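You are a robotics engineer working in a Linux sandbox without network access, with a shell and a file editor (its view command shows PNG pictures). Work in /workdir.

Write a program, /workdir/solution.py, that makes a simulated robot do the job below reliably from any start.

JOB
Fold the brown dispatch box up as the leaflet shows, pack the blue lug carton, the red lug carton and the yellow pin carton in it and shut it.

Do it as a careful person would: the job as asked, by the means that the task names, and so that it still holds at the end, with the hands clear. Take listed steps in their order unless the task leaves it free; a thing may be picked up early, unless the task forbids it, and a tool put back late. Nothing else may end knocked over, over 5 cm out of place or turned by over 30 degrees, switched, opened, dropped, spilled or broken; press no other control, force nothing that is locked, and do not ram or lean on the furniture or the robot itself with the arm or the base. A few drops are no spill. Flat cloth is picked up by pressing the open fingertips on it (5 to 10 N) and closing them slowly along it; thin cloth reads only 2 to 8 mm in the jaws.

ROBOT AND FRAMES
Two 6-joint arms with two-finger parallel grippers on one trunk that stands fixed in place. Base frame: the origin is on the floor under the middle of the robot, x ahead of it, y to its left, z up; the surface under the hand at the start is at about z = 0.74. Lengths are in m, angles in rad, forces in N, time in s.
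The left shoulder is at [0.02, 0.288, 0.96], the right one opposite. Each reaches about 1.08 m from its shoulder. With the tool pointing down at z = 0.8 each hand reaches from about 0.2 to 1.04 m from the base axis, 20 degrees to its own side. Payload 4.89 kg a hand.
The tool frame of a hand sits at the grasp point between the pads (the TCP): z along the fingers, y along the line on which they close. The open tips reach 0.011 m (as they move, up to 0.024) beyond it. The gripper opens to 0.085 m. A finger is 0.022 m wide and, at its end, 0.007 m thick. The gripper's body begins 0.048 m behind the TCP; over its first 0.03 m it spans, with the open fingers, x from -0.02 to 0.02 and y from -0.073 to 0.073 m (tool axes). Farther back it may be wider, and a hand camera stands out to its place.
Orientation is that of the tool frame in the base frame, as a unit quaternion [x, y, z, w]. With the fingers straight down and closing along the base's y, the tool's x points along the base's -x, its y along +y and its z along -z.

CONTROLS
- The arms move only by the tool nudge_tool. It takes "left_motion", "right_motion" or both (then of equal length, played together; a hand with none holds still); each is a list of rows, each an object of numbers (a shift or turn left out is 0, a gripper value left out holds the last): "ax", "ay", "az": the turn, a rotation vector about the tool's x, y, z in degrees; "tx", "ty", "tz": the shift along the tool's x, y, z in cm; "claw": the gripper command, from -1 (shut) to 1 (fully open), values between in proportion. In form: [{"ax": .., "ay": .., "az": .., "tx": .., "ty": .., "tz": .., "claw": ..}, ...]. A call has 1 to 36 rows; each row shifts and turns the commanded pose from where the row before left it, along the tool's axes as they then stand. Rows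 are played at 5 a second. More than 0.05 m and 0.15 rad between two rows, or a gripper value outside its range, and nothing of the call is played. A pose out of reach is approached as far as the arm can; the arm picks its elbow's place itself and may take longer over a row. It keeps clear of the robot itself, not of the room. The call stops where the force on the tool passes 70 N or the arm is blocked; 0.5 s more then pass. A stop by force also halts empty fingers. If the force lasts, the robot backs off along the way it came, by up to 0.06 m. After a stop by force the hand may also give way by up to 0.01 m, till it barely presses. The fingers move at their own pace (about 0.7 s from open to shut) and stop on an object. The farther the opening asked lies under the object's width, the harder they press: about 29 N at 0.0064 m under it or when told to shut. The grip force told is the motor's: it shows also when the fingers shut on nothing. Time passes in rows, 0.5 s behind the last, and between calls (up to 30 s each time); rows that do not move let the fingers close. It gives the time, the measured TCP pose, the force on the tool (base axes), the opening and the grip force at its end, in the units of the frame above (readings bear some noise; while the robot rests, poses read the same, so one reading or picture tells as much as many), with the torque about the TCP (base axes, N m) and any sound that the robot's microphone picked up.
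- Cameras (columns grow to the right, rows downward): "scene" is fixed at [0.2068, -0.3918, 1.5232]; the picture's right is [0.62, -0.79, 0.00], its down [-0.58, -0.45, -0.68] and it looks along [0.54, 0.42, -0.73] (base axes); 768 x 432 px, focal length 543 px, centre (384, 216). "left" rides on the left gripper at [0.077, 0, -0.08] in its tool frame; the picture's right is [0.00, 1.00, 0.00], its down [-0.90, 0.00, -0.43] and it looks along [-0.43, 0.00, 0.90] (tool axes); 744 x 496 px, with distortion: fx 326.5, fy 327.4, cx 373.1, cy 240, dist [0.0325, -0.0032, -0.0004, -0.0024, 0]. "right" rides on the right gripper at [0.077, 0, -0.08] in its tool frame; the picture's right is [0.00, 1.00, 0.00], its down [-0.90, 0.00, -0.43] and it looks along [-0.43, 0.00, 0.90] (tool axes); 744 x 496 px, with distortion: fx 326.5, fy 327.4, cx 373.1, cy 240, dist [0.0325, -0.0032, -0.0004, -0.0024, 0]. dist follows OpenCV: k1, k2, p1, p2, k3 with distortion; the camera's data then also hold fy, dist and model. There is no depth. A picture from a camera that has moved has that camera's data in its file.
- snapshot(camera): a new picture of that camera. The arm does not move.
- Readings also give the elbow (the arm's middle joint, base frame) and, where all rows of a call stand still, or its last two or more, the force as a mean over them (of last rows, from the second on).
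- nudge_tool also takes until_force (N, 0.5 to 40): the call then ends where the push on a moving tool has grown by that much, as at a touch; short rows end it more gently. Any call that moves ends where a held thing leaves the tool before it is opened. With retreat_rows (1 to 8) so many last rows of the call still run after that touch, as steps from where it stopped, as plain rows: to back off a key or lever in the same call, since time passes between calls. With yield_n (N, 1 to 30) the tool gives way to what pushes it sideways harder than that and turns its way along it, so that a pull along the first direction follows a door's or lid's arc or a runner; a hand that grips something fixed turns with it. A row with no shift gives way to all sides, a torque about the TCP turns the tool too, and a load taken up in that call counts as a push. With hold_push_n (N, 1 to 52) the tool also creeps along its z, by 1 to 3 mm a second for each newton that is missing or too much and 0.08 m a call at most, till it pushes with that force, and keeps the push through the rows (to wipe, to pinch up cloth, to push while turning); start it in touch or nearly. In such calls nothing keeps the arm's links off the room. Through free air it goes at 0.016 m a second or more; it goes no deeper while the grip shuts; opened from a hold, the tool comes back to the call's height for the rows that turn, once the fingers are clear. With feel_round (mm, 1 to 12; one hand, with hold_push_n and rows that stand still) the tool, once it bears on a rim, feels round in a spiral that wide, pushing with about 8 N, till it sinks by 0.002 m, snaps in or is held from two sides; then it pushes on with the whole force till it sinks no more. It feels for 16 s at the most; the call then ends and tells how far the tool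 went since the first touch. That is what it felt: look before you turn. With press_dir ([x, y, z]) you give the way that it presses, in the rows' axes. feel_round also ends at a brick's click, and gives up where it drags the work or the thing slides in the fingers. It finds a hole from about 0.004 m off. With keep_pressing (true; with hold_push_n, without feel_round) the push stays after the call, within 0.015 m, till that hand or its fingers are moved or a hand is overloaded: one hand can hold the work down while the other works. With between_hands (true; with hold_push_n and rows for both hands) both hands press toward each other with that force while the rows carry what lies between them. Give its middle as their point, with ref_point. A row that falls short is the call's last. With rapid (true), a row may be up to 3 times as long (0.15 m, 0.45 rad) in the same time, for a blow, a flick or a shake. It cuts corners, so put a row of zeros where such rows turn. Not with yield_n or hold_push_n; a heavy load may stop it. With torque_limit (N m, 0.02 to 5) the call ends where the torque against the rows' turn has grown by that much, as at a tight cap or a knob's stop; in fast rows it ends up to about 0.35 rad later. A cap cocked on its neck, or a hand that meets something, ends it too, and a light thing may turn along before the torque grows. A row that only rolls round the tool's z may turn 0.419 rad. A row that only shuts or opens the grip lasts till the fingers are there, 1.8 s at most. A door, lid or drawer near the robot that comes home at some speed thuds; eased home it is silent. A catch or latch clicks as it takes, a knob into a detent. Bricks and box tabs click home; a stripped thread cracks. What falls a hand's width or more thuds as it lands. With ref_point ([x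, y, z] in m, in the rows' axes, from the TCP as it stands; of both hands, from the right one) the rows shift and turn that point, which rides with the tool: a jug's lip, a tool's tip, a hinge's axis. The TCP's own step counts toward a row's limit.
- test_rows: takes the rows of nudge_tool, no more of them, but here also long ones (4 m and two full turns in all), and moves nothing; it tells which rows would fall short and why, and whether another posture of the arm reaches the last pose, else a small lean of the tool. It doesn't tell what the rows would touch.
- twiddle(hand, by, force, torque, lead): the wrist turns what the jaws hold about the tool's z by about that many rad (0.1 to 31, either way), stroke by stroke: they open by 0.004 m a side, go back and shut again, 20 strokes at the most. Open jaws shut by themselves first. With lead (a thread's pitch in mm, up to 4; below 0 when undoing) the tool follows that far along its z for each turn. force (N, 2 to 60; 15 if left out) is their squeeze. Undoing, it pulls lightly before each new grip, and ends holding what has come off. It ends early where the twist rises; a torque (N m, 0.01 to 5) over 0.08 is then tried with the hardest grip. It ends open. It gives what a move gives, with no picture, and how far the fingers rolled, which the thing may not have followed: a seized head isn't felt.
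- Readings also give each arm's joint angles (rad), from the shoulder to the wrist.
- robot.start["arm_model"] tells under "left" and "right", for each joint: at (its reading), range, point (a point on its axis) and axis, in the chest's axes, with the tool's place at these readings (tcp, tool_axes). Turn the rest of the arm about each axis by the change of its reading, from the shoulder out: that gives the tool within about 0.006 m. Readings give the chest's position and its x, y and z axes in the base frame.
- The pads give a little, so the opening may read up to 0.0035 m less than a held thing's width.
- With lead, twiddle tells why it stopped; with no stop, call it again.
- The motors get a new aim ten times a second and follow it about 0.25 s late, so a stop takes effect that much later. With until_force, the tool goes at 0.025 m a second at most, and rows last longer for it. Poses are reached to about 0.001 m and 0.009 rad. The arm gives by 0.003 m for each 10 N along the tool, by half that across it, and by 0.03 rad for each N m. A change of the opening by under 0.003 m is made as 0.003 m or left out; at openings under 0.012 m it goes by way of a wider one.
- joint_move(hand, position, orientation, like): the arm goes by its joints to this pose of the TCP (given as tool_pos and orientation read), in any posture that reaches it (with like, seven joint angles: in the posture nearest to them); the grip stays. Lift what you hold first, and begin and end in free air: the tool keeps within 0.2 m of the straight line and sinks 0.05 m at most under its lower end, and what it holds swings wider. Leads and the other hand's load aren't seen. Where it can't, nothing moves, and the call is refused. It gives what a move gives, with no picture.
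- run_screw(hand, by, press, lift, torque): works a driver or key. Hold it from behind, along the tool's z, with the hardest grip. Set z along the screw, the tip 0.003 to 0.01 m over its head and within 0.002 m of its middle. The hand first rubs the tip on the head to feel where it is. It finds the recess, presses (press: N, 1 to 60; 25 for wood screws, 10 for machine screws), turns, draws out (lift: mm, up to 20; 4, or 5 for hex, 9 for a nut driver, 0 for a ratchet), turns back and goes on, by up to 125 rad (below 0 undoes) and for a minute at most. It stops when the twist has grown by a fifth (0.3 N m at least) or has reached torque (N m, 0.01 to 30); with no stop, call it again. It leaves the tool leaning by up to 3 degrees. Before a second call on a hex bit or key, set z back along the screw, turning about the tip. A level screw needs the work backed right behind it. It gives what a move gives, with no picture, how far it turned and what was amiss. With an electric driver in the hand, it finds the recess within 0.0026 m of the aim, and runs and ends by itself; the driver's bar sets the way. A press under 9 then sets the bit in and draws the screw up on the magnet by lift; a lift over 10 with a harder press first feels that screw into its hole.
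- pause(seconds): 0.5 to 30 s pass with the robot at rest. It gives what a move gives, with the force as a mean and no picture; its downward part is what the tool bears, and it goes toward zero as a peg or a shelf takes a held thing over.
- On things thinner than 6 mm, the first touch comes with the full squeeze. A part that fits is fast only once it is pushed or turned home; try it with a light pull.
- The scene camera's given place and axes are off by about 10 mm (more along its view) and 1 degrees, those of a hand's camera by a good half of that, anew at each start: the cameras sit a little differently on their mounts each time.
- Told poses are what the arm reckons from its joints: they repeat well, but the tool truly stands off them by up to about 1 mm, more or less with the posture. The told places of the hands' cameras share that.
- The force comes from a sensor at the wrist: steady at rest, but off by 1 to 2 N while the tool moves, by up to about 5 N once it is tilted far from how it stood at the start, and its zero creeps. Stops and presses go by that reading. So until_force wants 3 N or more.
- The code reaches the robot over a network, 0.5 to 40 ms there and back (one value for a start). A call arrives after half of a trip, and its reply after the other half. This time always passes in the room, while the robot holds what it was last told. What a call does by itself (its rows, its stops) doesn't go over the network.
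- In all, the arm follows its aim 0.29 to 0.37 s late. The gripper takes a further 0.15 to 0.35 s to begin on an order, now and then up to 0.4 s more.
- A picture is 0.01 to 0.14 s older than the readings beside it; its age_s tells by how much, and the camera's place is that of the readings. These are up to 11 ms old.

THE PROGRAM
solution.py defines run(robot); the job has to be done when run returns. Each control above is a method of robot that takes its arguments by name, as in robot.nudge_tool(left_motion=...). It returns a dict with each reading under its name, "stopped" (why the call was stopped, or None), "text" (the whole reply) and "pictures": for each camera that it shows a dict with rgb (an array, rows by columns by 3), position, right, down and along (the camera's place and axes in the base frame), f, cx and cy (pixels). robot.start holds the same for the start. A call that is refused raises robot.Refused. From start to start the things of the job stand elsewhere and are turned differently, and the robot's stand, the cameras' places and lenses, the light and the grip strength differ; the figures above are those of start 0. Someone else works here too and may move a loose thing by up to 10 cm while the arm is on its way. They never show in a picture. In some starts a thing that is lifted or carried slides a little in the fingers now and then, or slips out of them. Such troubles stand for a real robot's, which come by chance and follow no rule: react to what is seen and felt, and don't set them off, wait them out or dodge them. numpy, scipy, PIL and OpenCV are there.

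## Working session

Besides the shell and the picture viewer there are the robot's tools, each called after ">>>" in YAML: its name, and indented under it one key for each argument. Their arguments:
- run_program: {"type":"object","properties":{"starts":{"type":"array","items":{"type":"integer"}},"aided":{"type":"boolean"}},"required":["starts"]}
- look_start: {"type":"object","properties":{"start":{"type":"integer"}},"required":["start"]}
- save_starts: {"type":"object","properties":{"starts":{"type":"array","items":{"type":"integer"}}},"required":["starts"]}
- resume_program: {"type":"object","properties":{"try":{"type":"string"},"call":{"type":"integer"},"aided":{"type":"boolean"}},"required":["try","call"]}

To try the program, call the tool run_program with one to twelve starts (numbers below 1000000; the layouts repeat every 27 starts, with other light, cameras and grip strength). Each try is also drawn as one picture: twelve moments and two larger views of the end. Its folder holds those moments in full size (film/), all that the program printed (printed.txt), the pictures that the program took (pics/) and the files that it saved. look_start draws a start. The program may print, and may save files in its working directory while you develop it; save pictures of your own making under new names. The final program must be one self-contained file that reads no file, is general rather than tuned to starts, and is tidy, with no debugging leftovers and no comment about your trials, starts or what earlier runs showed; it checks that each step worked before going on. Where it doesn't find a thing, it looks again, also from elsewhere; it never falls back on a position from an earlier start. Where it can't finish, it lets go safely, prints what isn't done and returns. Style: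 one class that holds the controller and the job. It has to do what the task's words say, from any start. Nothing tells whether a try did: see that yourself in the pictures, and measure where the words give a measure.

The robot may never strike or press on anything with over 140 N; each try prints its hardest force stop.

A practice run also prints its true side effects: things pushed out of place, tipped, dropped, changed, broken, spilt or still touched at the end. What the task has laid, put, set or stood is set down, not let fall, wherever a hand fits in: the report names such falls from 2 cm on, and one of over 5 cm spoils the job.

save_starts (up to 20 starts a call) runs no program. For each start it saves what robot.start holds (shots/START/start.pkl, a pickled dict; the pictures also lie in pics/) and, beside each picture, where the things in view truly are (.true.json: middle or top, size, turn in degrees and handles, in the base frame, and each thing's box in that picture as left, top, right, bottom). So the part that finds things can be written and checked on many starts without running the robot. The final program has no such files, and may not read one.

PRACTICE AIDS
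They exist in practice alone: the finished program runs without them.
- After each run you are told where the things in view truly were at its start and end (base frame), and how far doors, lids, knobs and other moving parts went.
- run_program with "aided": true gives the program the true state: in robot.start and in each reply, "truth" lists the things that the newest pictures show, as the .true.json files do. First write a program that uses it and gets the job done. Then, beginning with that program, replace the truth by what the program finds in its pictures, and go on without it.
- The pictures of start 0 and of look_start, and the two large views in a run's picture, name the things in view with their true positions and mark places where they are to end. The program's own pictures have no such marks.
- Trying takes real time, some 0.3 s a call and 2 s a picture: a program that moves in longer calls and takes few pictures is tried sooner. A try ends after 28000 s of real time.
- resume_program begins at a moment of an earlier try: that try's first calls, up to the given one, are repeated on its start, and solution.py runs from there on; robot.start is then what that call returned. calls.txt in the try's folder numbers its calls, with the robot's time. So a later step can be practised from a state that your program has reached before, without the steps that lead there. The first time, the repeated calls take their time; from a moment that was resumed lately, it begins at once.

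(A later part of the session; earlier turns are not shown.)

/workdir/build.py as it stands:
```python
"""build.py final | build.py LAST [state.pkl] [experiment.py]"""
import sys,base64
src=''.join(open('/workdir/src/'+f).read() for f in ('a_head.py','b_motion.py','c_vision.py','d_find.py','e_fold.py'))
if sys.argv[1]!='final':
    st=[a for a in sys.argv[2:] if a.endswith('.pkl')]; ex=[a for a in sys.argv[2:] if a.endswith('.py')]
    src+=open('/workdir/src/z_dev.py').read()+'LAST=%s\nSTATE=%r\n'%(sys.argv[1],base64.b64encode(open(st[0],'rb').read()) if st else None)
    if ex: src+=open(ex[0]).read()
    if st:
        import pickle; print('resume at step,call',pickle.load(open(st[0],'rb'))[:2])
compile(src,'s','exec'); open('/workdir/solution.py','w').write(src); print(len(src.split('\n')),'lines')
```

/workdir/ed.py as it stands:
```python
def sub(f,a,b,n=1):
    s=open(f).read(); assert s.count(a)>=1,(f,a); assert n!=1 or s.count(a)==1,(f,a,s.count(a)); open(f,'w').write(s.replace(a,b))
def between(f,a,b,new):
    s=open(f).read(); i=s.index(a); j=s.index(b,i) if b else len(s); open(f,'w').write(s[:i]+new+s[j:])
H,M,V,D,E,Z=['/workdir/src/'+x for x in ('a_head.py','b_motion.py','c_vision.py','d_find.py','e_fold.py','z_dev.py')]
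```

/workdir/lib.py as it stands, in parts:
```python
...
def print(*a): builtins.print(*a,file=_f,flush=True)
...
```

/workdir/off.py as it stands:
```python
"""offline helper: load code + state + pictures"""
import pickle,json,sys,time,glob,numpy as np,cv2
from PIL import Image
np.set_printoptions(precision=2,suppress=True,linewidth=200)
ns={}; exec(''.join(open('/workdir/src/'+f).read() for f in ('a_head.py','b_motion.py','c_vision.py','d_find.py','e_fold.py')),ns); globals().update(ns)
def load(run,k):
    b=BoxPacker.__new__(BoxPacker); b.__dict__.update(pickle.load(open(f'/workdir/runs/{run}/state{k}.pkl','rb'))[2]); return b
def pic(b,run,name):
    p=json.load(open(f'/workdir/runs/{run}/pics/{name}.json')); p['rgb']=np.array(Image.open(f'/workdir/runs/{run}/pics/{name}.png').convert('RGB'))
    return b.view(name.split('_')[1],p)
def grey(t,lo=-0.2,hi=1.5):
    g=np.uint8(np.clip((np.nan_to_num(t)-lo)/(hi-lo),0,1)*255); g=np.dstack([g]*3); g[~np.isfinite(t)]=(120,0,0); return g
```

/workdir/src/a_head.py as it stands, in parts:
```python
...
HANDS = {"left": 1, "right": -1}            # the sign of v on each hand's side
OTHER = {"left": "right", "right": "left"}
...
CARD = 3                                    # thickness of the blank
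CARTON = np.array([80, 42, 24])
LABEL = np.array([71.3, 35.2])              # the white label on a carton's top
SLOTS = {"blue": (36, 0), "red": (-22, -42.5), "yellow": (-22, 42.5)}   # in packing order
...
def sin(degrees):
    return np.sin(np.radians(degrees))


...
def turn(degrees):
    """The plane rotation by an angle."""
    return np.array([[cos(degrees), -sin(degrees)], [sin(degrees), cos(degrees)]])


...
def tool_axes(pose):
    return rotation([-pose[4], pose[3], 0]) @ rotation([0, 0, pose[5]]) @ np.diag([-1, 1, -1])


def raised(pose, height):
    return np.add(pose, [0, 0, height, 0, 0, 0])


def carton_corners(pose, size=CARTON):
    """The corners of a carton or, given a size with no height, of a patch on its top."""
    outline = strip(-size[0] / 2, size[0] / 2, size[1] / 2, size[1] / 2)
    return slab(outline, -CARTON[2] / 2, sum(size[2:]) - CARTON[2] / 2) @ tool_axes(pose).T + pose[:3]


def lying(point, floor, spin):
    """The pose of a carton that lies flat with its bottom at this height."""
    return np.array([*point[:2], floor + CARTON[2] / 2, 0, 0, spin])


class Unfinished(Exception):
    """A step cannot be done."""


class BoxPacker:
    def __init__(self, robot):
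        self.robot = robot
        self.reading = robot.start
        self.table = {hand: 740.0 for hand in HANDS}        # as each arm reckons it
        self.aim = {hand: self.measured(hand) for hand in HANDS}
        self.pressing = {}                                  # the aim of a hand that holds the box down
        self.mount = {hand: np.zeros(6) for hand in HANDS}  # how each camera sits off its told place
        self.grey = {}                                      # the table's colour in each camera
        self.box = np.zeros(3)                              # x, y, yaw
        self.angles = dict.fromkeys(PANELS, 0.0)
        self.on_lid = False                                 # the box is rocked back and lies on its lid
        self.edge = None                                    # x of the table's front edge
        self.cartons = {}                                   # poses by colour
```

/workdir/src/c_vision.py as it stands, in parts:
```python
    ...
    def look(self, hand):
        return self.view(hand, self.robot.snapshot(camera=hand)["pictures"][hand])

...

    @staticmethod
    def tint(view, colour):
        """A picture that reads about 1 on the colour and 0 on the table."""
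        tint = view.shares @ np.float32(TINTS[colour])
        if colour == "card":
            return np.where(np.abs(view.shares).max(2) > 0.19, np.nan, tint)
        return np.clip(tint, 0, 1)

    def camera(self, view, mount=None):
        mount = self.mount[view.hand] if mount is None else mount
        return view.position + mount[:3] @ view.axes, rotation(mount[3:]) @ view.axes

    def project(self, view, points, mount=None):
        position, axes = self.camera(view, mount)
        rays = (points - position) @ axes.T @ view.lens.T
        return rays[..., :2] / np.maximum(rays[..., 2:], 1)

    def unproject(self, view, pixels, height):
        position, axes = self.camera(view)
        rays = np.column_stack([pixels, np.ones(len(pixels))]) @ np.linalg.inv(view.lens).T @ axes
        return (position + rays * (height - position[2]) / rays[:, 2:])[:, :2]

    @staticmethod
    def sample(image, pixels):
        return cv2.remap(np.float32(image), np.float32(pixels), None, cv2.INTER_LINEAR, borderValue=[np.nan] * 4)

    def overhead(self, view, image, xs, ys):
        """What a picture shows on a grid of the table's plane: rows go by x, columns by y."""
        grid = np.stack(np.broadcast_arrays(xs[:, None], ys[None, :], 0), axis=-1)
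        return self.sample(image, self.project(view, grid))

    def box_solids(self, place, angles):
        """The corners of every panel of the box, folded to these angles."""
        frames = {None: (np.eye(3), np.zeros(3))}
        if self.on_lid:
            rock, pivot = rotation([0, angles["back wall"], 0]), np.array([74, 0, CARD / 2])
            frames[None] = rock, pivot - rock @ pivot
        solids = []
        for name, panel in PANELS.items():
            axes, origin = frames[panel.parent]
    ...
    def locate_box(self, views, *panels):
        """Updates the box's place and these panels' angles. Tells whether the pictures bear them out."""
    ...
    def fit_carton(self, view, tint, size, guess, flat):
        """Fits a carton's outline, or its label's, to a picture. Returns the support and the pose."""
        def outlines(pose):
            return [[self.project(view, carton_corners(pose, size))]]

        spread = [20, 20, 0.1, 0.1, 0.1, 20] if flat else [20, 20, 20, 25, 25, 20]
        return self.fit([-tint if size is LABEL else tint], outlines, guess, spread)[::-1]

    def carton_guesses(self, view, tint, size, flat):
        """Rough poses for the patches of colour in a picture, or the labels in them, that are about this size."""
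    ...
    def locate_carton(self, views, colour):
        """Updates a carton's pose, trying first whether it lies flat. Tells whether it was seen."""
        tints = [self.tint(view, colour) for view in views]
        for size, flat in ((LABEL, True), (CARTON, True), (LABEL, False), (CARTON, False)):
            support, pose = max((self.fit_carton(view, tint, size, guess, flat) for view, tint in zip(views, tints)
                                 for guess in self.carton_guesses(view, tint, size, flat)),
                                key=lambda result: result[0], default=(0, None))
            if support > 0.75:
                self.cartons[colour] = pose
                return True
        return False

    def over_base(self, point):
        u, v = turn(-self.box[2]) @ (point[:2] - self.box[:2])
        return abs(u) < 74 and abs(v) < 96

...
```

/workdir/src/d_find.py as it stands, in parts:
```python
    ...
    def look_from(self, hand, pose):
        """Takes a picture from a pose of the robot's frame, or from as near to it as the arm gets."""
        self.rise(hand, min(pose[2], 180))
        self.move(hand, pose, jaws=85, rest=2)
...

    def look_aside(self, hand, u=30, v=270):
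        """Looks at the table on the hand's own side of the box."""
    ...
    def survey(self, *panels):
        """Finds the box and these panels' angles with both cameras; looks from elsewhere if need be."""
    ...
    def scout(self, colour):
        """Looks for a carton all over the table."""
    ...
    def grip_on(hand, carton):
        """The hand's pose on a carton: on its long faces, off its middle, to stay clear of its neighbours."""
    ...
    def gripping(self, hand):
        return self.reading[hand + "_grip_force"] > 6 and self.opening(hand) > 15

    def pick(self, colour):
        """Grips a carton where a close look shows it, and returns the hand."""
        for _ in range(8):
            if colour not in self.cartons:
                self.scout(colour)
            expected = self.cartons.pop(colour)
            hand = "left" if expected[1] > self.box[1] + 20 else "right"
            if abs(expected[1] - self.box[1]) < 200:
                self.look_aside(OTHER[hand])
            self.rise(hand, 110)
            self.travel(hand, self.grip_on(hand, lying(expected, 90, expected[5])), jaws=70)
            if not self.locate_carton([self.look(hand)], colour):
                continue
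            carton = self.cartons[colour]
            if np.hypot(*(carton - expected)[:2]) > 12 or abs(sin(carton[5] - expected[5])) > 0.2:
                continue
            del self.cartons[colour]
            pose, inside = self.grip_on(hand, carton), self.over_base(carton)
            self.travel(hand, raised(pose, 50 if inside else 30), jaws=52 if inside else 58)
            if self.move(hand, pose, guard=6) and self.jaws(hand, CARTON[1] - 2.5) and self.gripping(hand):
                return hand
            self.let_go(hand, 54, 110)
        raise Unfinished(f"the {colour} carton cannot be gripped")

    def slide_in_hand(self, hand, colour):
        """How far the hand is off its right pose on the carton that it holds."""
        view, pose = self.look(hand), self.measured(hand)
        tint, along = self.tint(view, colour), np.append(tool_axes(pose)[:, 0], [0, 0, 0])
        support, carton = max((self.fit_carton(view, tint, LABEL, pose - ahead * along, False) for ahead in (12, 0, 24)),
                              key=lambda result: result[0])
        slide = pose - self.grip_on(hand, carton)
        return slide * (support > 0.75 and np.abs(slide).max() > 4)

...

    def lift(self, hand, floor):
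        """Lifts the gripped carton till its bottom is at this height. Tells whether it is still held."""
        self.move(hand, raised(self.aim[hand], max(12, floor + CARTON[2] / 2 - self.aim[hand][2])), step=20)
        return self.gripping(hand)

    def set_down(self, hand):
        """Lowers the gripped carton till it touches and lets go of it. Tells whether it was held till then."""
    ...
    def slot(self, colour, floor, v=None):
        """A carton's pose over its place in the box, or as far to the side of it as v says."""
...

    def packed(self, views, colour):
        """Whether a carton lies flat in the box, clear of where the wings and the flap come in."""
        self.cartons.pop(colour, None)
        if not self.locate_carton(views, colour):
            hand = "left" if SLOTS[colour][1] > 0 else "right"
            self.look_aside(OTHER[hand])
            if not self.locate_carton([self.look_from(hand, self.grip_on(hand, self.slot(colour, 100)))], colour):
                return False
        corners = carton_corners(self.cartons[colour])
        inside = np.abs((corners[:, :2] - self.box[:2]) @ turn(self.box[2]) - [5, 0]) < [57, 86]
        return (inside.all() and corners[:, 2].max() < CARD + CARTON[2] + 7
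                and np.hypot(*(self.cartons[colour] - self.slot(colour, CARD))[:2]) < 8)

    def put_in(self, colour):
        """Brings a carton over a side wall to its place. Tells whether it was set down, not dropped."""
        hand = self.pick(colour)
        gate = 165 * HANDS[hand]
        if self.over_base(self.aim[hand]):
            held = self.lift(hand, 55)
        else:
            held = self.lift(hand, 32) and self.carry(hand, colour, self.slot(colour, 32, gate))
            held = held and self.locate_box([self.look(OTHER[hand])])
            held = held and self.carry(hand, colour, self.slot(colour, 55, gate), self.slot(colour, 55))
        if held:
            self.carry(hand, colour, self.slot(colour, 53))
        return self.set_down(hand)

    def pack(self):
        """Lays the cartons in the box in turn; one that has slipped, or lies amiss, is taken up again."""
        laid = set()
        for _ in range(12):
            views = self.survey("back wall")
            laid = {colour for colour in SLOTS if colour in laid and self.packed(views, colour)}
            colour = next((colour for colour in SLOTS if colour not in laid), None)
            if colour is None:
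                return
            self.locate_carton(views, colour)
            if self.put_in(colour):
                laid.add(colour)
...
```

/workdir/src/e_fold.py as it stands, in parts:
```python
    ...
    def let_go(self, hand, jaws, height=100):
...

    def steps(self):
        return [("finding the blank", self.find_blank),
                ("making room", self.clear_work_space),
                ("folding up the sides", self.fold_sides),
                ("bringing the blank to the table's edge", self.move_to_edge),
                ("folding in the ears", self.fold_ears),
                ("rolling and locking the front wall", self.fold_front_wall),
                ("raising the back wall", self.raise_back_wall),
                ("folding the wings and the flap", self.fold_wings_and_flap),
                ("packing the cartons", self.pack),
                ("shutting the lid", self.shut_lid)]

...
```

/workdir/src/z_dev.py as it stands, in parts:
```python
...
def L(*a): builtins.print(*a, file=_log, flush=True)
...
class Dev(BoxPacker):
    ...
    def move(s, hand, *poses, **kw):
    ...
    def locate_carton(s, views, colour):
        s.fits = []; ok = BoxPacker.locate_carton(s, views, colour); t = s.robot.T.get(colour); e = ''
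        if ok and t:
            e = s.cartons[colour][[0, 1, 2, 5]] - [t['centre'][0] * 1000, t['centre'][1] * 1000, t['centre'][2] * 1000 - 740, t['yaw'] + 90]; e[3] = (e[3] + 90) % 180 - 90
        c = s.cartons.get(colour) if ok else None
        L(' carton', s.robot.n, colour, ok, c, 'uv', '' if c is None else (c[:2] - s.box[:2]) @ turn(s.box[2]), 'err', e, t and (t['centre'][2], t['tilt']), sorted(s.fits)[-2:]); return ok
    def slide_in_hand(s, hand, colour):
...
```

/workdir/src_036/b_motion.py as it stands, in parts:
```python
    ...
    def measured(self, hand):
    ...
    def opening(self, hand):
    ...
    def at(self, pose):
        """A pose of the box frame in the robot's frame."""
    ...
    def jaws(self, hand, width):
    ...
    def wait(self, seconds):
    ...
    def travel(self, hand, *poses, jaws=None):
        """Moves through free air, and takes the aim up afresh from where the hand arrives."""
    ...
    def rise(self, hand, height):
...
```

```bash
cd /workdir && grep -h " lift \| carry " runs/036_start{3,10}/log.txt | grep -o "w [0-9.]* [0-9]*" | sort | uniq -c; python3 - <<'EOF'
from ed import *
sub(D,'''        return self.reading[hand + "_grip_force"] > 6 and self.opening(hand) > 15''','''        return self.reading[hand + "_grip_force"] > 3 and self.opening(hand) > 15''')
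sub(D,'''            if self.move(hand, pose, guard=6) and self.jaws(hand, CARTON[1] - 2.5) and self.gripping(hand):
                return hand
''','''            if self.move(hand, pose, guard=6) and self.jaws(hand, CARTON[1] - 3.5) and self.gripping(hand):
                self.first_hold = self.hold_on(hand, colour)
                return hand
''')
between(D,'    def slide_in_hand(','    def lift(','''    def hold_on(self, hand, colour):
        """Where the hand's camera sees the gripped carton: (nearer the camera, sunk, pitched), or None."""
        view, pose = self.look(hand), self.measured(hand)
        tint, axes = self.tint(view, colour), tool_axes(pose)
        support, carton = max((self.fit_carton(view, tint, LABEL, pose - [*ahead * axes[:, 0], 0, 0, 0], False)
                               for ahead in (12, 0, 24)), key=lambda result: result[0])
        if support > 0.75:
            nearer, _, sunk = (carton - pose)[:3] @ axes
            return np.array([nearer, sunk, (carton - pose)[3:5] @ axes[:2, 0]])

    def carry(self, hand, colour, *route):
        """Takes the gripped carton through poses, making up for a slide. Tells whether it is still held."""
        holds = self.hold_on(hand, colour), self.first_hold
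        nearer, sunk, pitched = np.zeros(3) if any(hold is None for hold in holds) else np.subtract(*holds)
        along = tool_axes(self.grip_on(hand, route[-1]))[:2, 0]
        slide = np.array([*nearer * along, -sunk, *pitched * along, 0])
        self.move(hand, *(self.grip_on(hand, carton) - slide for carton in route), rest=2)
        return self.gripping(hand)

''')
sub(H,'''        self.cartons = {}                                   # poses by colour
''','''        self.cartons = {}                                   # poses by colour
        self.first_hold = None                              # how the last carton sat in the fingers at first
''')
between(D,'    def packed(',None,'''    def packed(self, views, colour):
        """Whether a carton lies flat in the box, clear of where the wings and the flap come in."""
        if not self.locate_carton(views, colour):
            return False
        corners = carton_corners(self.cartons[colour])
        inside = np.abs((corners[:, :2] - self.box[:2]) @ turn(self.box[2]) - [5, 0]) < [57, 86]
        return (inside.all() and corners[:, 2].max() < CARD + CARTON[2] + 7
                and np.hypot(*(self.cartons[colour] - self.slot(colour, CARD))[:2]) < 8)

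    def put_in(self, hand, colour):
        """Brings a carton over a side wall to its place. Tells whether it was set down, not dropped."""
        gate = 165 * HANDS[hand]
        if self.over_base(self.aim[hand]):
            held = self.lift(hand, 55)
        else:
            held = (self.lift(hand, 32) and self.carry(hand, colour, self.slot(colour, 32, gate))
                    and self.locate_box([self.look(OTHER[hand])])
                    and self.carry(hand, colour, self.slot(colour, 55, gate), self.slot(colour, 55)))
        if held:
            self.carry(hand, colour, self.slot(colour, 53))
        return self.set_down(hand)

    def pack(self):
        """Lays the cartons in the box in turn; one that has slipped, or lies amiss, is taken up again."""
        laid = set()
        for _ in range(12):
            colour = next(colour for colour in SLOTS if colour not in laid)
            self.survey("back wall")
            hand = self.pick(colour)
            if self.put_in(hand, colour):
                laid.add(colour)
            views = [self.look_from(hand, self.at((0, 40 * HANDS[hand], 125, 0, 0, -90 * HANDS[hand])))]
            self.locate_box(views)
            laid &= {colour for colour in SLOTS if self.packed(views, colour)}
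            if len(laid) == len(SLOTS):
                return
        raise Unfinished(f"the {colour} carton does not come to lie in the box")
''')
between(Z,'    def slide_in_hand(','    def steps(','''    def hold_on(s, hand, colour):
        s.fits = []; r = BoxPacker.hold_on(s, hand, colour); t = s.robot.T.get(colour); p = s.measured(hand)
        L(' inhand', s.robot.n, colour, r, max(s.fits)[0], 'grip %.1f %.0f' % (s.opening(hand), s.reading[hand + '_grip_force']), t and ('true', (np.array(t['centre'][:2]) * 1000 - p[:2]) @ turn(p[5]) - [12, 0], round(float(p[2] - (t['centre'][2] * 1000 - 740)), 1), t['tilt'])); return r
''')
sub(Z,'''        L(' carton', s.robot.n,''','''        if ok or s.fits or len(views) == 1 and sys._getframe(1).f_code.co_name != 'packed': L(' carton', s.robot.n,''')
sub(Z,'''sorted(s.fits)[-2:]); return ok''','''sorted(s.fits)[-1:])
        return ok''')
EOF
cat > x_drop.py <<'EOF'
def experiment(d):
    drops={'blue':[-112],'red':[-86,-70],'yellow':[100]}
    orig=d.carry
    def carry(hand,colour,*route):
        if len(route)==2 and drops[colour]:
            orig(hand,colour,route[0],d.slot(colour,55,drops[colour].pop(0)))
            if colour=='yellow': d.jaws(hand,0); L('hard grip',d.opening(hand),d.reading[hand+'_grip_force']); d.wait(2)
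            d.jaws(hand,60); L('DROPPED',colour); return False
        return orig(hand,colour,*route)
    d.carry=carry
    try: d.pack()
    except Unfinished as e: L('UNFINISHED',e)
EOF
python3 build.py 9 runs/036_start3/state8.pkl x_drop.py
```

```text
      1 w 39.6 0
      3 w 41.6 10
      1 w 41.6 6
      7 w 41.6 7
      2 w 41.6 8
      1 w 41.6 9
      3 w 41.9 7
      1 w 41.9 8
      2 w 48.8 0
      8 w 49.1 0
      2 w 49.2 0
      6 w 49.6 0
      2 w 49.7 0
resume at step,call (8, 348)
1185 lines
```

>>> resume_program:
  try: "036_start3"
  call: 348
  aided: true

```text
start 3: the program ran to its end; ended at 927 s after 127 calls; force stops 0; side effects: none; picture: runs/038_start3/film.png
truly, at the start (base frame, m): brown dispatch box middle [0.712, -0.073, 0.741], turned -90.0 degrees; blue lug carton middle [0.682, -0.273, 0.752], turned 37.0 degrees; brown dispatch box inside top [0.713, -0.073, 0.743], turned -90.0 degrees; red lug carton middle [0.811, -0.304, 0.752], turned 52.0 degrees; yellow pin carton middle [0.78, 0.176, 0.752], turned -3.0 degrees; brown dispatch box right front ear middle [0.613, -0.193, 0.741], turned to -0.0 degrees (shut 90.0, open 0.0); brown dispatch box right side middle [0.713, -0.193, 0.741], turned to 0.0 degrees (shut 90.0, open 0.0); brown dispatch box left front ear middle [0.612, 0.045, 0.741], turned to -0.0 degrees (shut 90.0, open 0.0); brown dispatch box right back ear middle [0.809, -0.192, 0.741], turned to 0.0 degrees (shut 90.0, open 0.0); brown dispatch box left side middle [0.711, 0.046, 0.741], turned to 0.0 degrees (shut 90.0, open 0.0); brown dispatch box front wall middle [0.615, -0.074, 0.741], turned to -0.0 degrees (shut 90.0, open 0.0); brown dispatch box wall top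 middle [0.589, -0.074, 0.741], turned to -0.0 degrees (shut 90.0, open 0.0); brown dispatch box inner wall middle [0.564, -0.075, 0.741], turned to -0.0 degrees (shut 90.0, open 0.0); brown dispatch box left back ear middle [0.807, 0.046, 0.741], turned to 0.0 degrees (shut 90.0, open 0.0); brown dispatch box right lid wing middle [0.904, -0.181, 0.741], turned to 0.0 degrees (shut 90.0, open 0.0); brown dispatch box back wall middle [0.808, -0.073, 0.741], turned to -0.0 degrees (shut 90.0, open 0.0)
truly, at the end (base frame, m): brown dispatch box middle [0.651, -0.035, 0.741], turned -90.0 degrees; blue lug carton middle [0.685, -0.035, 0.755], turned 0.0 degrees; brown dispatch box inside top [0.652, -0.035, 0.743], turned -90.0 degrees; red lug carton middle [0.629, -0.113, 0.783], turned 0.0 degrees; yellow pin carton middle [0.78, 0.176, 0.752], turned -3.0 degrees; brown dispatch box wall top middle [0.579, -0.035, 0.787], turned to 86.9 degrees (shut 90.0, open 0.0); brown dispatch box inner wall middle [0.583, -0.035, 0.765], turned to 92.2 degrees (shut 90.0, open 0.0); brown dispatch box front wall middle [0.576, -0.035, 0.764], turned to 89.4 degrees (shut 90.0, open 0.0); brown dispatch box right side middle [0.651, -0.131, 0.764], turned to 91.5 degrees (shut 90.0, open 0.0); brown dispatch box right back ear middle [0.721, -0.106, 0.763], turned to 90.0 degrees (shut 90.0, open 0.0); brown dispatch box back wall middle [0.742, -0.035, 0.756], turned to 38.3 degrees (shut 90.0, open 0.0); brown dispatch box left side middle [0.65, 0.061, 0.764], turned to 91.0 degrees (shut 90.0, open 0.0); brown dispatch box left back ear middle [0.721, 0.035, 0.763], turned to 90.0 degrees (shut 90.0, open 0.0); brown dispatch box right lid wing middle [0.806, -0.126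, 0.827], turned to 93.4 degrees (shut 90.0, open 0.0); brown dispatch box lid middle [0.814, -0.035, 0.812], turned to -0.2 degrees (shut 90.0, open 0.0); brown dispatch box left lid wing middle [0.806, 0.056, 0.827], turned to 92.0 degrees (shut 90.0, open 0.0)
truly, parts that move: brown dispatch box right front ear turns from 90 (shut) to 0 (open) degrees: -0 at the start, -0 to 89.6 on the way, 89.6 at the end; brown dispatch box right side turns from 90 (shut) to 0 (open) degrees: 0 at the start, 0 to 91.6 on the way, 91.5 at the end; brown dispatch box left front ear turns from 90 (shut) to 0 (open) degrees: -0 at the start, -0 to -0 on the way, -0 at the end; brown dispatch box right back ear turns from 90 (shut) to 0 (open) degrees: 0 at the start, 0 to 90 on the way, 90 at the end; brown dispatch box left side turns from 90 (shut) to 0 (open) degrees: 0 at the start, 0 to 91 on the way, 91 at the end; brown dispatch box front wall turns from 90 (shut) to 0 (open) degrees: -0 at the start, -0 to 89.4 on the way, 89.4 at the end; brown dispatch box wall top turns from 90 (shut) to 0 (open) degrees: -0 at the start, -0 to 86.9 on the way, 86.9 at the end; brown dispatch box inner wall turns from 90 (shut) to 0 (open) degrees: -0 at the start, -0 to 92.2 on the way, 92.2 at the end
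```

```bash
cd /workdir && W=200 ./lg 038 '^( carton| inhand|STEP|UNF|END|DROP|hard)|>>' | sed 's/  */ /g'
```

```text
== 038_start3
 carton 352 blue True [ 660.1 -309. 12. 0. -0. 126.5] uv [ 11.1 -273.7] err [-0.9 -2. -0. 0.5] (0.752, 0) [(1.0, 'L', True)]
 inhand 356 blue [-14.9 3.2 1.8] 1.0 grip 41.6 11 ('true', array([ 0.9, -0. ]), 0.3, 1)
 inhand 358 blue [-14.8 3.4 1.8] 1.0 grip 41.6 10 ('true', array([0.8, 0. ]), -0.1, 1)
 inhand 361 blue [-14.7 3.7 1.9] 1.0 grip 41.6 10 ('true', array([0. , 0.1]), 0.2, 0)
 >> 362 ['stopped in row 5 (right hand): the held thing left the tool; the commanded pose is now the measured one']
DROPPED blue
 carton 368 blue True [ 684.9 -166. 12. -0. -0. 90.1] uv [ 35.5 -130.3] err [-1.1 9. -0. 0.1] (0.752, 0) [(0.81, 'O', True)]
 carton 368 yellow True [778.7 175.8 12. -0. -0. 87.2] uv [129.4 211.4] err [-1.3 -0.2 -0. 0.2] (0.752, 0) [(1.0, 'O', True)]
 carton 375 blue True [ 684.8 -176.1 12. 0. -0. 90.2] uv [ 35.5 -140.9] err [-1.2 -1.1 -0. 0.2] (0.752, 0) [(1.0, 'L', True)]
 inhand 379 blue [-14.8 3.9 2. ] 1.0 grip 41.6 10 ('true', array([ 1. , -0.5]), 0.4, 0)
 inhand 381 blue [-15. 3.6 1.9] 1.0 grip 41.6 11 ('true', array([ 1.2, -0.3]), 0.0, 0)
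 inhand 384 blue [-14.9 4. 1.9] 1.0 grip 41.6 10 ('true', array([0.5, 0.1]), 0.3, 0)
 inhand 386 blue [-14.9 4.2 1.9] 1.0 grip 41.6 10 ('true', array([ 0.7, -0.1]), 1.0, 0)
 >> 388 ['touch']
 carton 393 blue True [683.4 -36.1 15. 0. -0. 90.3] uv [33.6 -0.4] err [-1.6 -1.1 -0. 0.3] (0.755, 0) [(1.0, 'L', True)]
 carton 393 yellow True [778.9 175.7 12. -0. 0. 87.2] uv [129. 211.4] err [-1.1 -0.3 -0. 0.2] (0.752, 0) [(1.0, 'O', True)]
 carton 399 red True [ 760.5 -337.3 12. -0. 0. 142.2] uv [ 111.3 -301.9] err [-1.5 -2.3 -0. 0.2] (0.752, 0) [(1.0, 'L', True)]
 inhand 403 red [-15.5 3.5 1.8] 1.0 grip 41.6 11 ('true', array([ 0.8, -1. ]), 0.2, 0)
 inhand 405 red [-15.5 3.4 1.9] 1.0 grip 41.6 10 ('true', array([ 1.2, -0.6]), -0.0, 0)
 inhand 408 red [-15.2 4. 1.9] 1.0 grip 41.6 10 ('true', array([ 0.7, -0.1]), 0.8, 0)
DROPPED red
 carton 415 blue True [683.2 -36.3 15. 0. -0. 90.3] uv [33.4 -0.4] err [-1.8 -1.3 -0. 0.3] (0.755, 0) [(1.0, 'L', True)]
 carton 415 red True [ 627.4 -113.3 41.9 -0.2 56.7 90. ] uv [-22.5 -77.4] err [-1.6 -0.3 -1.1 -0. ] (0.783, 56) [(0.76, 'O', False)]
 carton 415 yellow True [778.9 175.7 12. -0. -0. 87.2] uv [129.2 211.5] err [-1.1 -0.3 -0. 0.2] (0.752, 0) [(1.0, 'O', True)]
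 carton 422 red True [623.9 -77.7 -32.6 0.4 -31.5 180.4] uv [-25.3 -41.5] err [ -5.1 35.3 -75.6 -89.6] (0.783, 56) [(0.91, 'O', False)]
 carton 427 red False None uv err (0.783, 56) [(0.7, 'O', False)]
 carton 429 red False None uv err (0.783, 56) []
 carton 432 red False None uv err (0.783, 56) [(0.62, 'O', False)]
 carton 434 red True [ 626.8 -111. 38.5 1.7 30.8 88.9] uv [-22.5 -74.9] err [-2.2 2. -4.5 -1.1] (0.783, 56) [(1.0, 'L', False)]
 carton 438 red True [620. -96.2 -4.4 5.1 -41.4 181.4] uv [-29.3 -60.1] err [ -9. 16.8 -47.4 -88.6] (0.783, 56) [(0.9, 'O', False)]
 carton 443 red False None uv err (0.783, 56) [(0.69, 'L', False)]
 carton 445 red False None uv err (0.783, 56) []
 carton 448 red False None uv err (0.783, 56) [(0.66, 'O', False)]
 carton 450 red True [ 626.6 -110.9 38.8 1.2 30.6 89.2] uv [-22.7 -74.8] err [-2.4 2.1 -4.2 -0.8] (0.783, 56) [(1.0, 'L', False)]
 carton 454 red True [ 619.1 -100.2 4.6 13.3 -43.3 182.3] uv [-30.2 -64.1] err [ -9.9 12.8 -38.4 -87.7] (0.783, 56) [(0.95, 'O', False)]
 carton 459 red False None uv err (0.783, 56) [(0.59, 'L', False)]
 carton 461 red False None uv err (0.783, 56) []
 carton 464 red False None uv err (0.783, 56) [(0.66, 'O', False)]
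 carton 466 red True [ 626.9 -111.1 38.9 1.1 30.7 89.3] uv [-22.5 -74.9] err [-2.1 1.9 -4.1 -0.7] (0.783, 56) [(1.0, 'L', False)]
 carton 470 red True [624.7 -80.5 -33. 14.9 -23.7 183.7] uv [-24.6 -44.4] err [ -4.3 32.5 -76. -86.3] (0.783, 56) [(0.88, 'O', False)]
 carton 475 red False None uv err (0.783, 56) [(0.6, 'L', False)]
UNFINISHED the red carton cannot be gripped
```

```bash
cd /workdir && python3 - <<'EOF'
from ed import *
sub(V,'''((LABEL, True), (CARTON, True), (LABEL, False), (CARTON, False))''','''((LABEL, True), (CARTON, True), (LABEL, False))''')
sub(V,'''            if support > 0.75:
                self.cartons[colour] = pose''','''            if support > 0.75 and carton_corners(pose)[:, 2].min() > -8:
                self.cartons[colour] = pose''')
sub(H,'''class Unfinished(''','''def leaning(pose):
    return np.hypot(*pose[3:5]) > 8


class Unfinished(''')
between(D,'    @staticmethod\n    def grip_on(','    def hold_on(','''    @staticmethod
    def grip_on(hand, carton):
        """The hand's pose on a carton's long faces; off the middle of a flat one, to clear its neighbours."""
        middle = -60 * HANDS[hand]
        spin = (carton[5] - middle + 90) % 180 - 90 + middle
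        if leaning(carton):
            return np.array([*carton[:3], *carton[3:5] * min(1, 25 / np.hypot(*carton[3:5])), spin])
        return np.array([*carton[:2] - turn(spin) @ [12, 0], carton[2], 0, 0, spin])

    def gripping(self, hand):
        return self.reading[hand + "_grip_force"] > 3 and self.opening(hand) > 15

    def pick(self, colour):
        """Grips a carton where a close look shows it, and returns the hand."""
        for _ in range(8):
            if colour not in self.cartons:
                self.scout(colour)
            expected = self.cartons.pop(colour)
            hand = "left" if expected[1] > self.box[1] + 20 else "right"
            if abs(expected[1] - self.box[1]) < 200:
                self.look_aside(OTHER[hand])
            self.rise(hand, 110)
            self.travel(hand, self.grip_on(hand, lying(expected, 90, expected[5])), jaws=70)
            if self.locate_carton([self.look(hand)], colour):
                carton = self.cartons[colour]
                if np.hypot(*(carton - expected)[:2]) > 12 or abs(sin(carton[5] - expected[5])) > 0.2:
                    continue
            elif not leaning(expected):     # one that leans may turn its label away from this camera
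                continue
            carton = self.cartons.pop(colour, expected)
            pose = self.grip_on(hand, carton)
            self.travel(hand, raised(pose, 50), jaws=52 if self.over_base(carton) and not leaning(carton) else 58)
            if self.move(hand, pose, guard=6) and self.jaws(hand, CARTON[1] - 3.5) and self.gripping(hand):
                self.first_hold = self.hold_on(hand, colour)
                return hand
            self.let_go(hand, 54, 110)
        raise Unfinished(f"the {colour} carton cannot be gripped")

''')
sub(D,'''        if self.over_base(self.aim[hand]):
            held = self.lift(hand, 55)
''','''        if leaning(self.aim[hand]):         # it is laid flat beside the box first
            if self.lift(hand, 85):
                self.carry(hand, colour, self.slot(colour, 85, gate), self.slot(colour, 35, gate))
            self.set_down(hand)
            return False
        if self.over_base(self.aim[hand]):
            held = self.lift(hand, 55)
''')
EOF
python3 build.py 9 runs/036_start3/state8.pkl x_drop.py
```

```text
resume at step,call (8, 348)
1196 lines
```

>>> resume_program:
  try: "036_start3"
  call: 348
  aided: true

```text
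start 3: the program ran to its end; ended at 994 s after 179 calls; force stops 0; side effects: none; picture: runs/039_start3/film.png
truly, at the start (base frame, m): brown dispatch box middle [0.712, -0.073, 0.741], turned -90.0 degrees; blue lug carton middle [0.682, -0.273, 0.752], turned 37.0 degrees; brown dispatch box inside top [0.713, -0.073, 0.743], turned -90.0 degrees; red lug carton middle [0.811, -0.304, 0.752], turned 52.0 degrees; yellow pin carton middle [0.78, 0.176, 0.752], turned -3.0 degrees; brown dispatch box right front ear middle [0.613, -0.193, 0.741], turned to -0.0 degrees (shut 90.0, open 0.0); brown dispatch box right side middle [0.713, -0.193, 0.741], turned to 0.0 degrees (shut 90.0, open 0.0); brown dispatch box left front ear middle [0.612, 0.045, 0.741], turned to -0.0 degrees (shut 90.0, open 0.0); brown dispatch box right back ear middle [0.809, -0.192, 0.741], turned to 0.0 degrees (shut 90.0, open 0.0); brown dispatch box left side middle [0.711, 0.046, 0.741], turned to 0.0 degrees (shut 90.0, open 0.0); brown dispatch box front wall middle [0.615, -0.074, 0.741], turned to -0.0 degrees (shut 90.0, open 0.0); brown dispatch box wall top middle [0.589, -0.074, 0.741], turned to -0.0 degrees (shut 90.0, open 0.0); brown dispatch box inner wall middle [0.564, -0.075, 0.741], turned to -0.0 degrees (shut 90.0, open 0.0); brown dispatch box left back ear middle [0.807, 0.046, 0.741], turned to 0.0 degrees (shut 90.0, open 0.0); brown dispatch box right lid wing middle [0.904, -0.181, 0.741], turned to 0.0 degrees (shut 90.0, open 0.0); brown dispatch box back wall middle [0.808, -0.073, 0.741], turned to -0.0 degrees (shut 90.0, open 0.0)
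truly, at the end (base frame, m): brown dispatch box middle [0.65, -0.035, 0.741], turned -90.0 degrees; blue lug carton middle [0.685, -0.035, 0.755], turned 0.0 degrees; brown dispatch box inside top [0.652, -0.035, 0.743], turned -90.0 degrees; red lug carton middle [0.627, -0.078, 0.755], turned 0.0 degrees; yellow pin carton middle [0.627, 0.007, 0.755], turned 0.0 degrees; brown dispatch box right lid wing middle [0.806, -0.126, 0.827], turned to 93.4 degrees (shut 90.0, open 0.0); brown dispatch box left lid wing middle [0.805, 0.056, 0.827], turned to 92.0 degrees (shut 90.0, open 0.0); brown dispatch box lid flap middle [0.869, -0.035, 0.873], turned to 47.8 degrees (shut 90.0, open 0.0); brown dispatch box right back ear middle [0.721, -0.106, 0.763], turned to 90.0 degrees (shut 90.0, open 0.0); brown dispatch box left back ear middle [0.72, 0.035, 0.763], turned to 90.0 degrees (shut 90.0, open 0.0); brown dispatch box right side middle [0.65, -0.131, 0.764], turned to 91.6 degrees (shut 90.0, open 0.0); brown dispatch box left side middle [0.65, 0.061, 0.764], turned to 91.0 degrees (shut 90.0, open 0.0); yellow cloth middle [0.969, -0.602, 0.758], its own corners [[0.902, -0.536, 0.741], [0.866, -0.621, 0.761], [1.069, -0.631, 0.743], [1.004, -0.5, 0.741]], 34% lying open; brown dispatch box lid middle [0.814, -0.035, 0.812], turned to -0.2 degrees (shut 90.0, open 0.0); brown dispatch box back wall middle [0.742, -0.035, 0.756], turned to 38.3 degrees (shut 90.0, open 0.0)
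truly, parts that move: brown dispatch box right front ear turns from 90 (shut) to 0 (open) degrees: -0 at the start, -0 to 89.6 on the way, 89.6 at the end; brown dispatch box right side turns from 90 (shut) to 0 (open) degrees: 0 at the start, 0 to 91.6 on the way, 91.6 at the end; brown dispatch box left front ear turns from 90 (shut) to 0 (open) degrees: -0 at the start, -0 to -0 on the way, -0 at the end; brown dispatch box right back ear turns from 90 (shut) to 0 (open) degrees: 0 at the start, 0 to 90 on the way, 90 at the end; brown dispatch box left side turns from 90 (shut) to 0 (open) degrees: 0 at the start, 0 to 91 on the way, 91 at the end; brown dispatch box front wall turns from 90 (shut) to 0 (open) degrees: -0 at the start, -0 to 89.4 on the way, 89.4 at the end; brown dispatch box wall top turns from 90 (shut) to 0 (open) degrees: -0 at the start, -0 to 86.9 on the way, 86.9 at the end; brown dispatch box inner wall turns from 90 (shut) to 0 (open) degrees: -0 at the start, -0 to 92.2 on the way, 92.2 at the end
```

```bash
cd /workdir && W=200 ./lg 039 '^( carton|STEP|UNF|END|DROP|hard)|>>' | sed 's/  */ /g' | sed -n '/DROPPED red/,$p' | grep -v "blue True" | cut -c1-150
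```

```text
DROPPED red
 carton 415 red True [624.1 -37.6 15. -0. 0. 91.5] uv [-26.1 -1.8] err [-0.9 -0.6 -0. -0.5] (0.755, 180) [(1.0, 'O', True)]
 carton 415 yellow True [779.1 175.8 12. -0. -0. 87.1] uv [129.1 211.4] err [-0.9 -0.2 -0. 0.1] (0.752, 0) [(1.0, 'O', True)]
 carton 422 red True [624.4 -37.3 15. -0. 0. 91.6] uv [-24.8 -1.6] err [-0.6 -0.3 -0. -0.4] (0.755, 180) [(1.0, 'O', True)]
 >> 430 ['touch']
 carton 435 red True [624.6 -79.2 15. -0. -0. 89.9] uv [-25.1 -43.5] err [-1.4 -1.2 0. -0.1] (0.755, 180) [(1.0, 'O', True)]
 carton 435 yellow True [779.4 176.1 12. -0. -0. 87.1] uv [130. 211.6] err [-0.6 0.1 -0. 0.1] (0.752, 0) [(1.0, 'O', True)]
 carton 441 yellow True [778.4 175.5 12. -0. -0. 87.4] uv [129.7 210.8] err [-1.6 -0.5 -0. 0.4] (0.752, 0) [(1.0, 'L', True)]
hard grip 41.2 34.8
DROPPED yellow
 carton 459 red True [622.7 -79.3 15. -0. 0. 89.2] uv [-26. -42.9] err [-3.3 -1.3 0. -0.8] (0.755, 180) [(0.86, 'O', True)]
 carton 464 yellow True [626.8 147.1 12. -0. -0. 90.4] uv [-21.9 182.5] err [-1.2 -0.9 0. 0.4] (0.752, 180) [(1.0, 'O', True)]
 carton 468 yellow True [626.5 147.5 12. 0. -0. 90.2] uv [-22.2 182.9] err [-1.5 -0.5 0. 0.2] (0.752, 180) [(1.0, 'O', True)]
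 >> 481 ['touch']
 carton 486 red False None uv err (0.755, 180) [(0.73, 'O', True)]
 carton 486 yellow False None uv err (0.755, 180) [(0.69, 'O', True)]
 carton 494 red True [625. -78.7 15. -0. 0. 89.8] uv [-23.8 -42.7] err [-1. -0.7 -0. -0.2] (0.755, 180) [(1.0, 'O', True)]
 >> 502 ['touch']
 carton 507 red True [625.5 -77.9 15. -0. 0. 89.8] uv [-23.9 -41.9] err [-1.5 0.1 0. -0.2] (0.755, 180) [(1.0, 'O', True)]
 carton 507 yellow False None uv err (0.755, 180) [(0.62, 'O', True)]
 carton 513 yellow False None uv err (0.755, 180) [(0.58, 'O', True)]
 carton 515 yellow False None uv err (0.755, 180) [(0.63, 'O', True)]
 carton 517 yellow False None uv err (0.755, 180) [(0.48, 'O', True)]
 carton 519 yellow False None uv err (0.755, 180) [(0.49, 'O', True)]
 carton 521 yellow False None uv err (0.755, 180) [(0.53, 'O', True)]
 carton 523 yellow False None uv err (0.755, 180) [(0.68, 'O', True)]
 carton 525 yellow False None uv err (0.755, 180) []
 carton 527 yellow False None uv err (0.755, 180) [(0.0, 'O', True)]
UNFINISHED the yellow carton is nowhere to be seen
```

```bash
cd /workdir && ls runs/039_start3/pics | grep png | tail -16 | tr '\n' ' '; cat > t2.py <<'EOF'
from off import *
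run='039_start3'; b=load('036_start3',9); ims=[]
names=[x.split('/')[-1][:-4] for x in sorted(glob.glob(f'runs/{run}/pics/*.png'))]
for n,c in ((names[-11],'yellow'),(names[-11],'red'),(names[-6],'yellow')):
    view=pic(b,run,n); tint=b.tint(view,c)
    im=grey(tint); raw=cv2.imread(f'runs/{run}/pics/{n}.png')
    for size in (LABEL,CARTON):
        for g in b.carton_guesses(view,tint,size,True):
            r=b.fit_carton(view,tint,size,g,True); print(n,c,len(size),g,r)
            if r[0]>0.45: cv2.polylines(im,[cv2.convexHull(np.int32(b.project(view,carton_corners(r[1],size))))],True,(0,255,0) if size is LABEL else (0,0,255))
    ims.append(cv2.resize(np.vstack([raw[130:400,260:510],im[130:400,260:510]]),None,fx=1.7,fy=1.7))
cv2.imwrite('v/a.png',np.hstack(ims))
EOF
python3 t2.py
```

```text
544_right.png 546_left.png 548_right.png 552_right.png 554_right.png 562_right.png 565_left.png 566_right.png 568_left.png 570_right.png 572_left.png 574_right.png 576_left.png 578_right.png 580_left.png 582_right.png 562_right yellow 3 [623.7   15.99  15.     0.     0.     0.78] (np.float64(0.25), array([623.44,  -3.51,  15.  ,   0.  ,  -0.  ,  -0.75]))
562_right yellow 3 [623.7   15.99  15.     0.     0.    90.78] (np.float64(0.625), array([625.13,  15.5 ,  15.  ,  -0.  ,   0.  ,  87.9 ]))
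562_right red 3 [624.36 -74.73  15.     0.     0.    89.61] (np.float64(1.0), array([625.5 , -77.95,  15.  ,  -0.  ,   0.  ,  89.75]))
562_right red 3 [624.36 -74.73  15.     0.     0.   179.61] (np.float64(0.20588235294117646), array([624.63, -58.94,  15.  ,   0.  ,   0.  , 179.25]))
572_left yellow 3 [ 990.49 -532.79   12.      0.      0.     54.33] (0, array([ 990.49, -532.79,   12.  ,    0.  ,    0.  ,   54.33]))
572_left yellow 3 [ 990.49 -532.79   12.      0.      0.    144.33] (0, array([ 990.49, -532.79,   12.  ,    0.  ,    0.  ,  144.33]))
572_left yellow 3 [624.56  -0.78  15.     0.     0.     0.21] (np.float64(0.4090909090909091), array([641.93, -13.67,  15.  ,   0.  ,   0.  ,   0.1 ]))
572_left yellow 3 [624.56  -0.78  15.     0.     0.    90.21] (np.float64(0.4782608695652174), array([623.22,  -0.67,  15.  ,   0.  ,  -0.  ,  90.35]))
```

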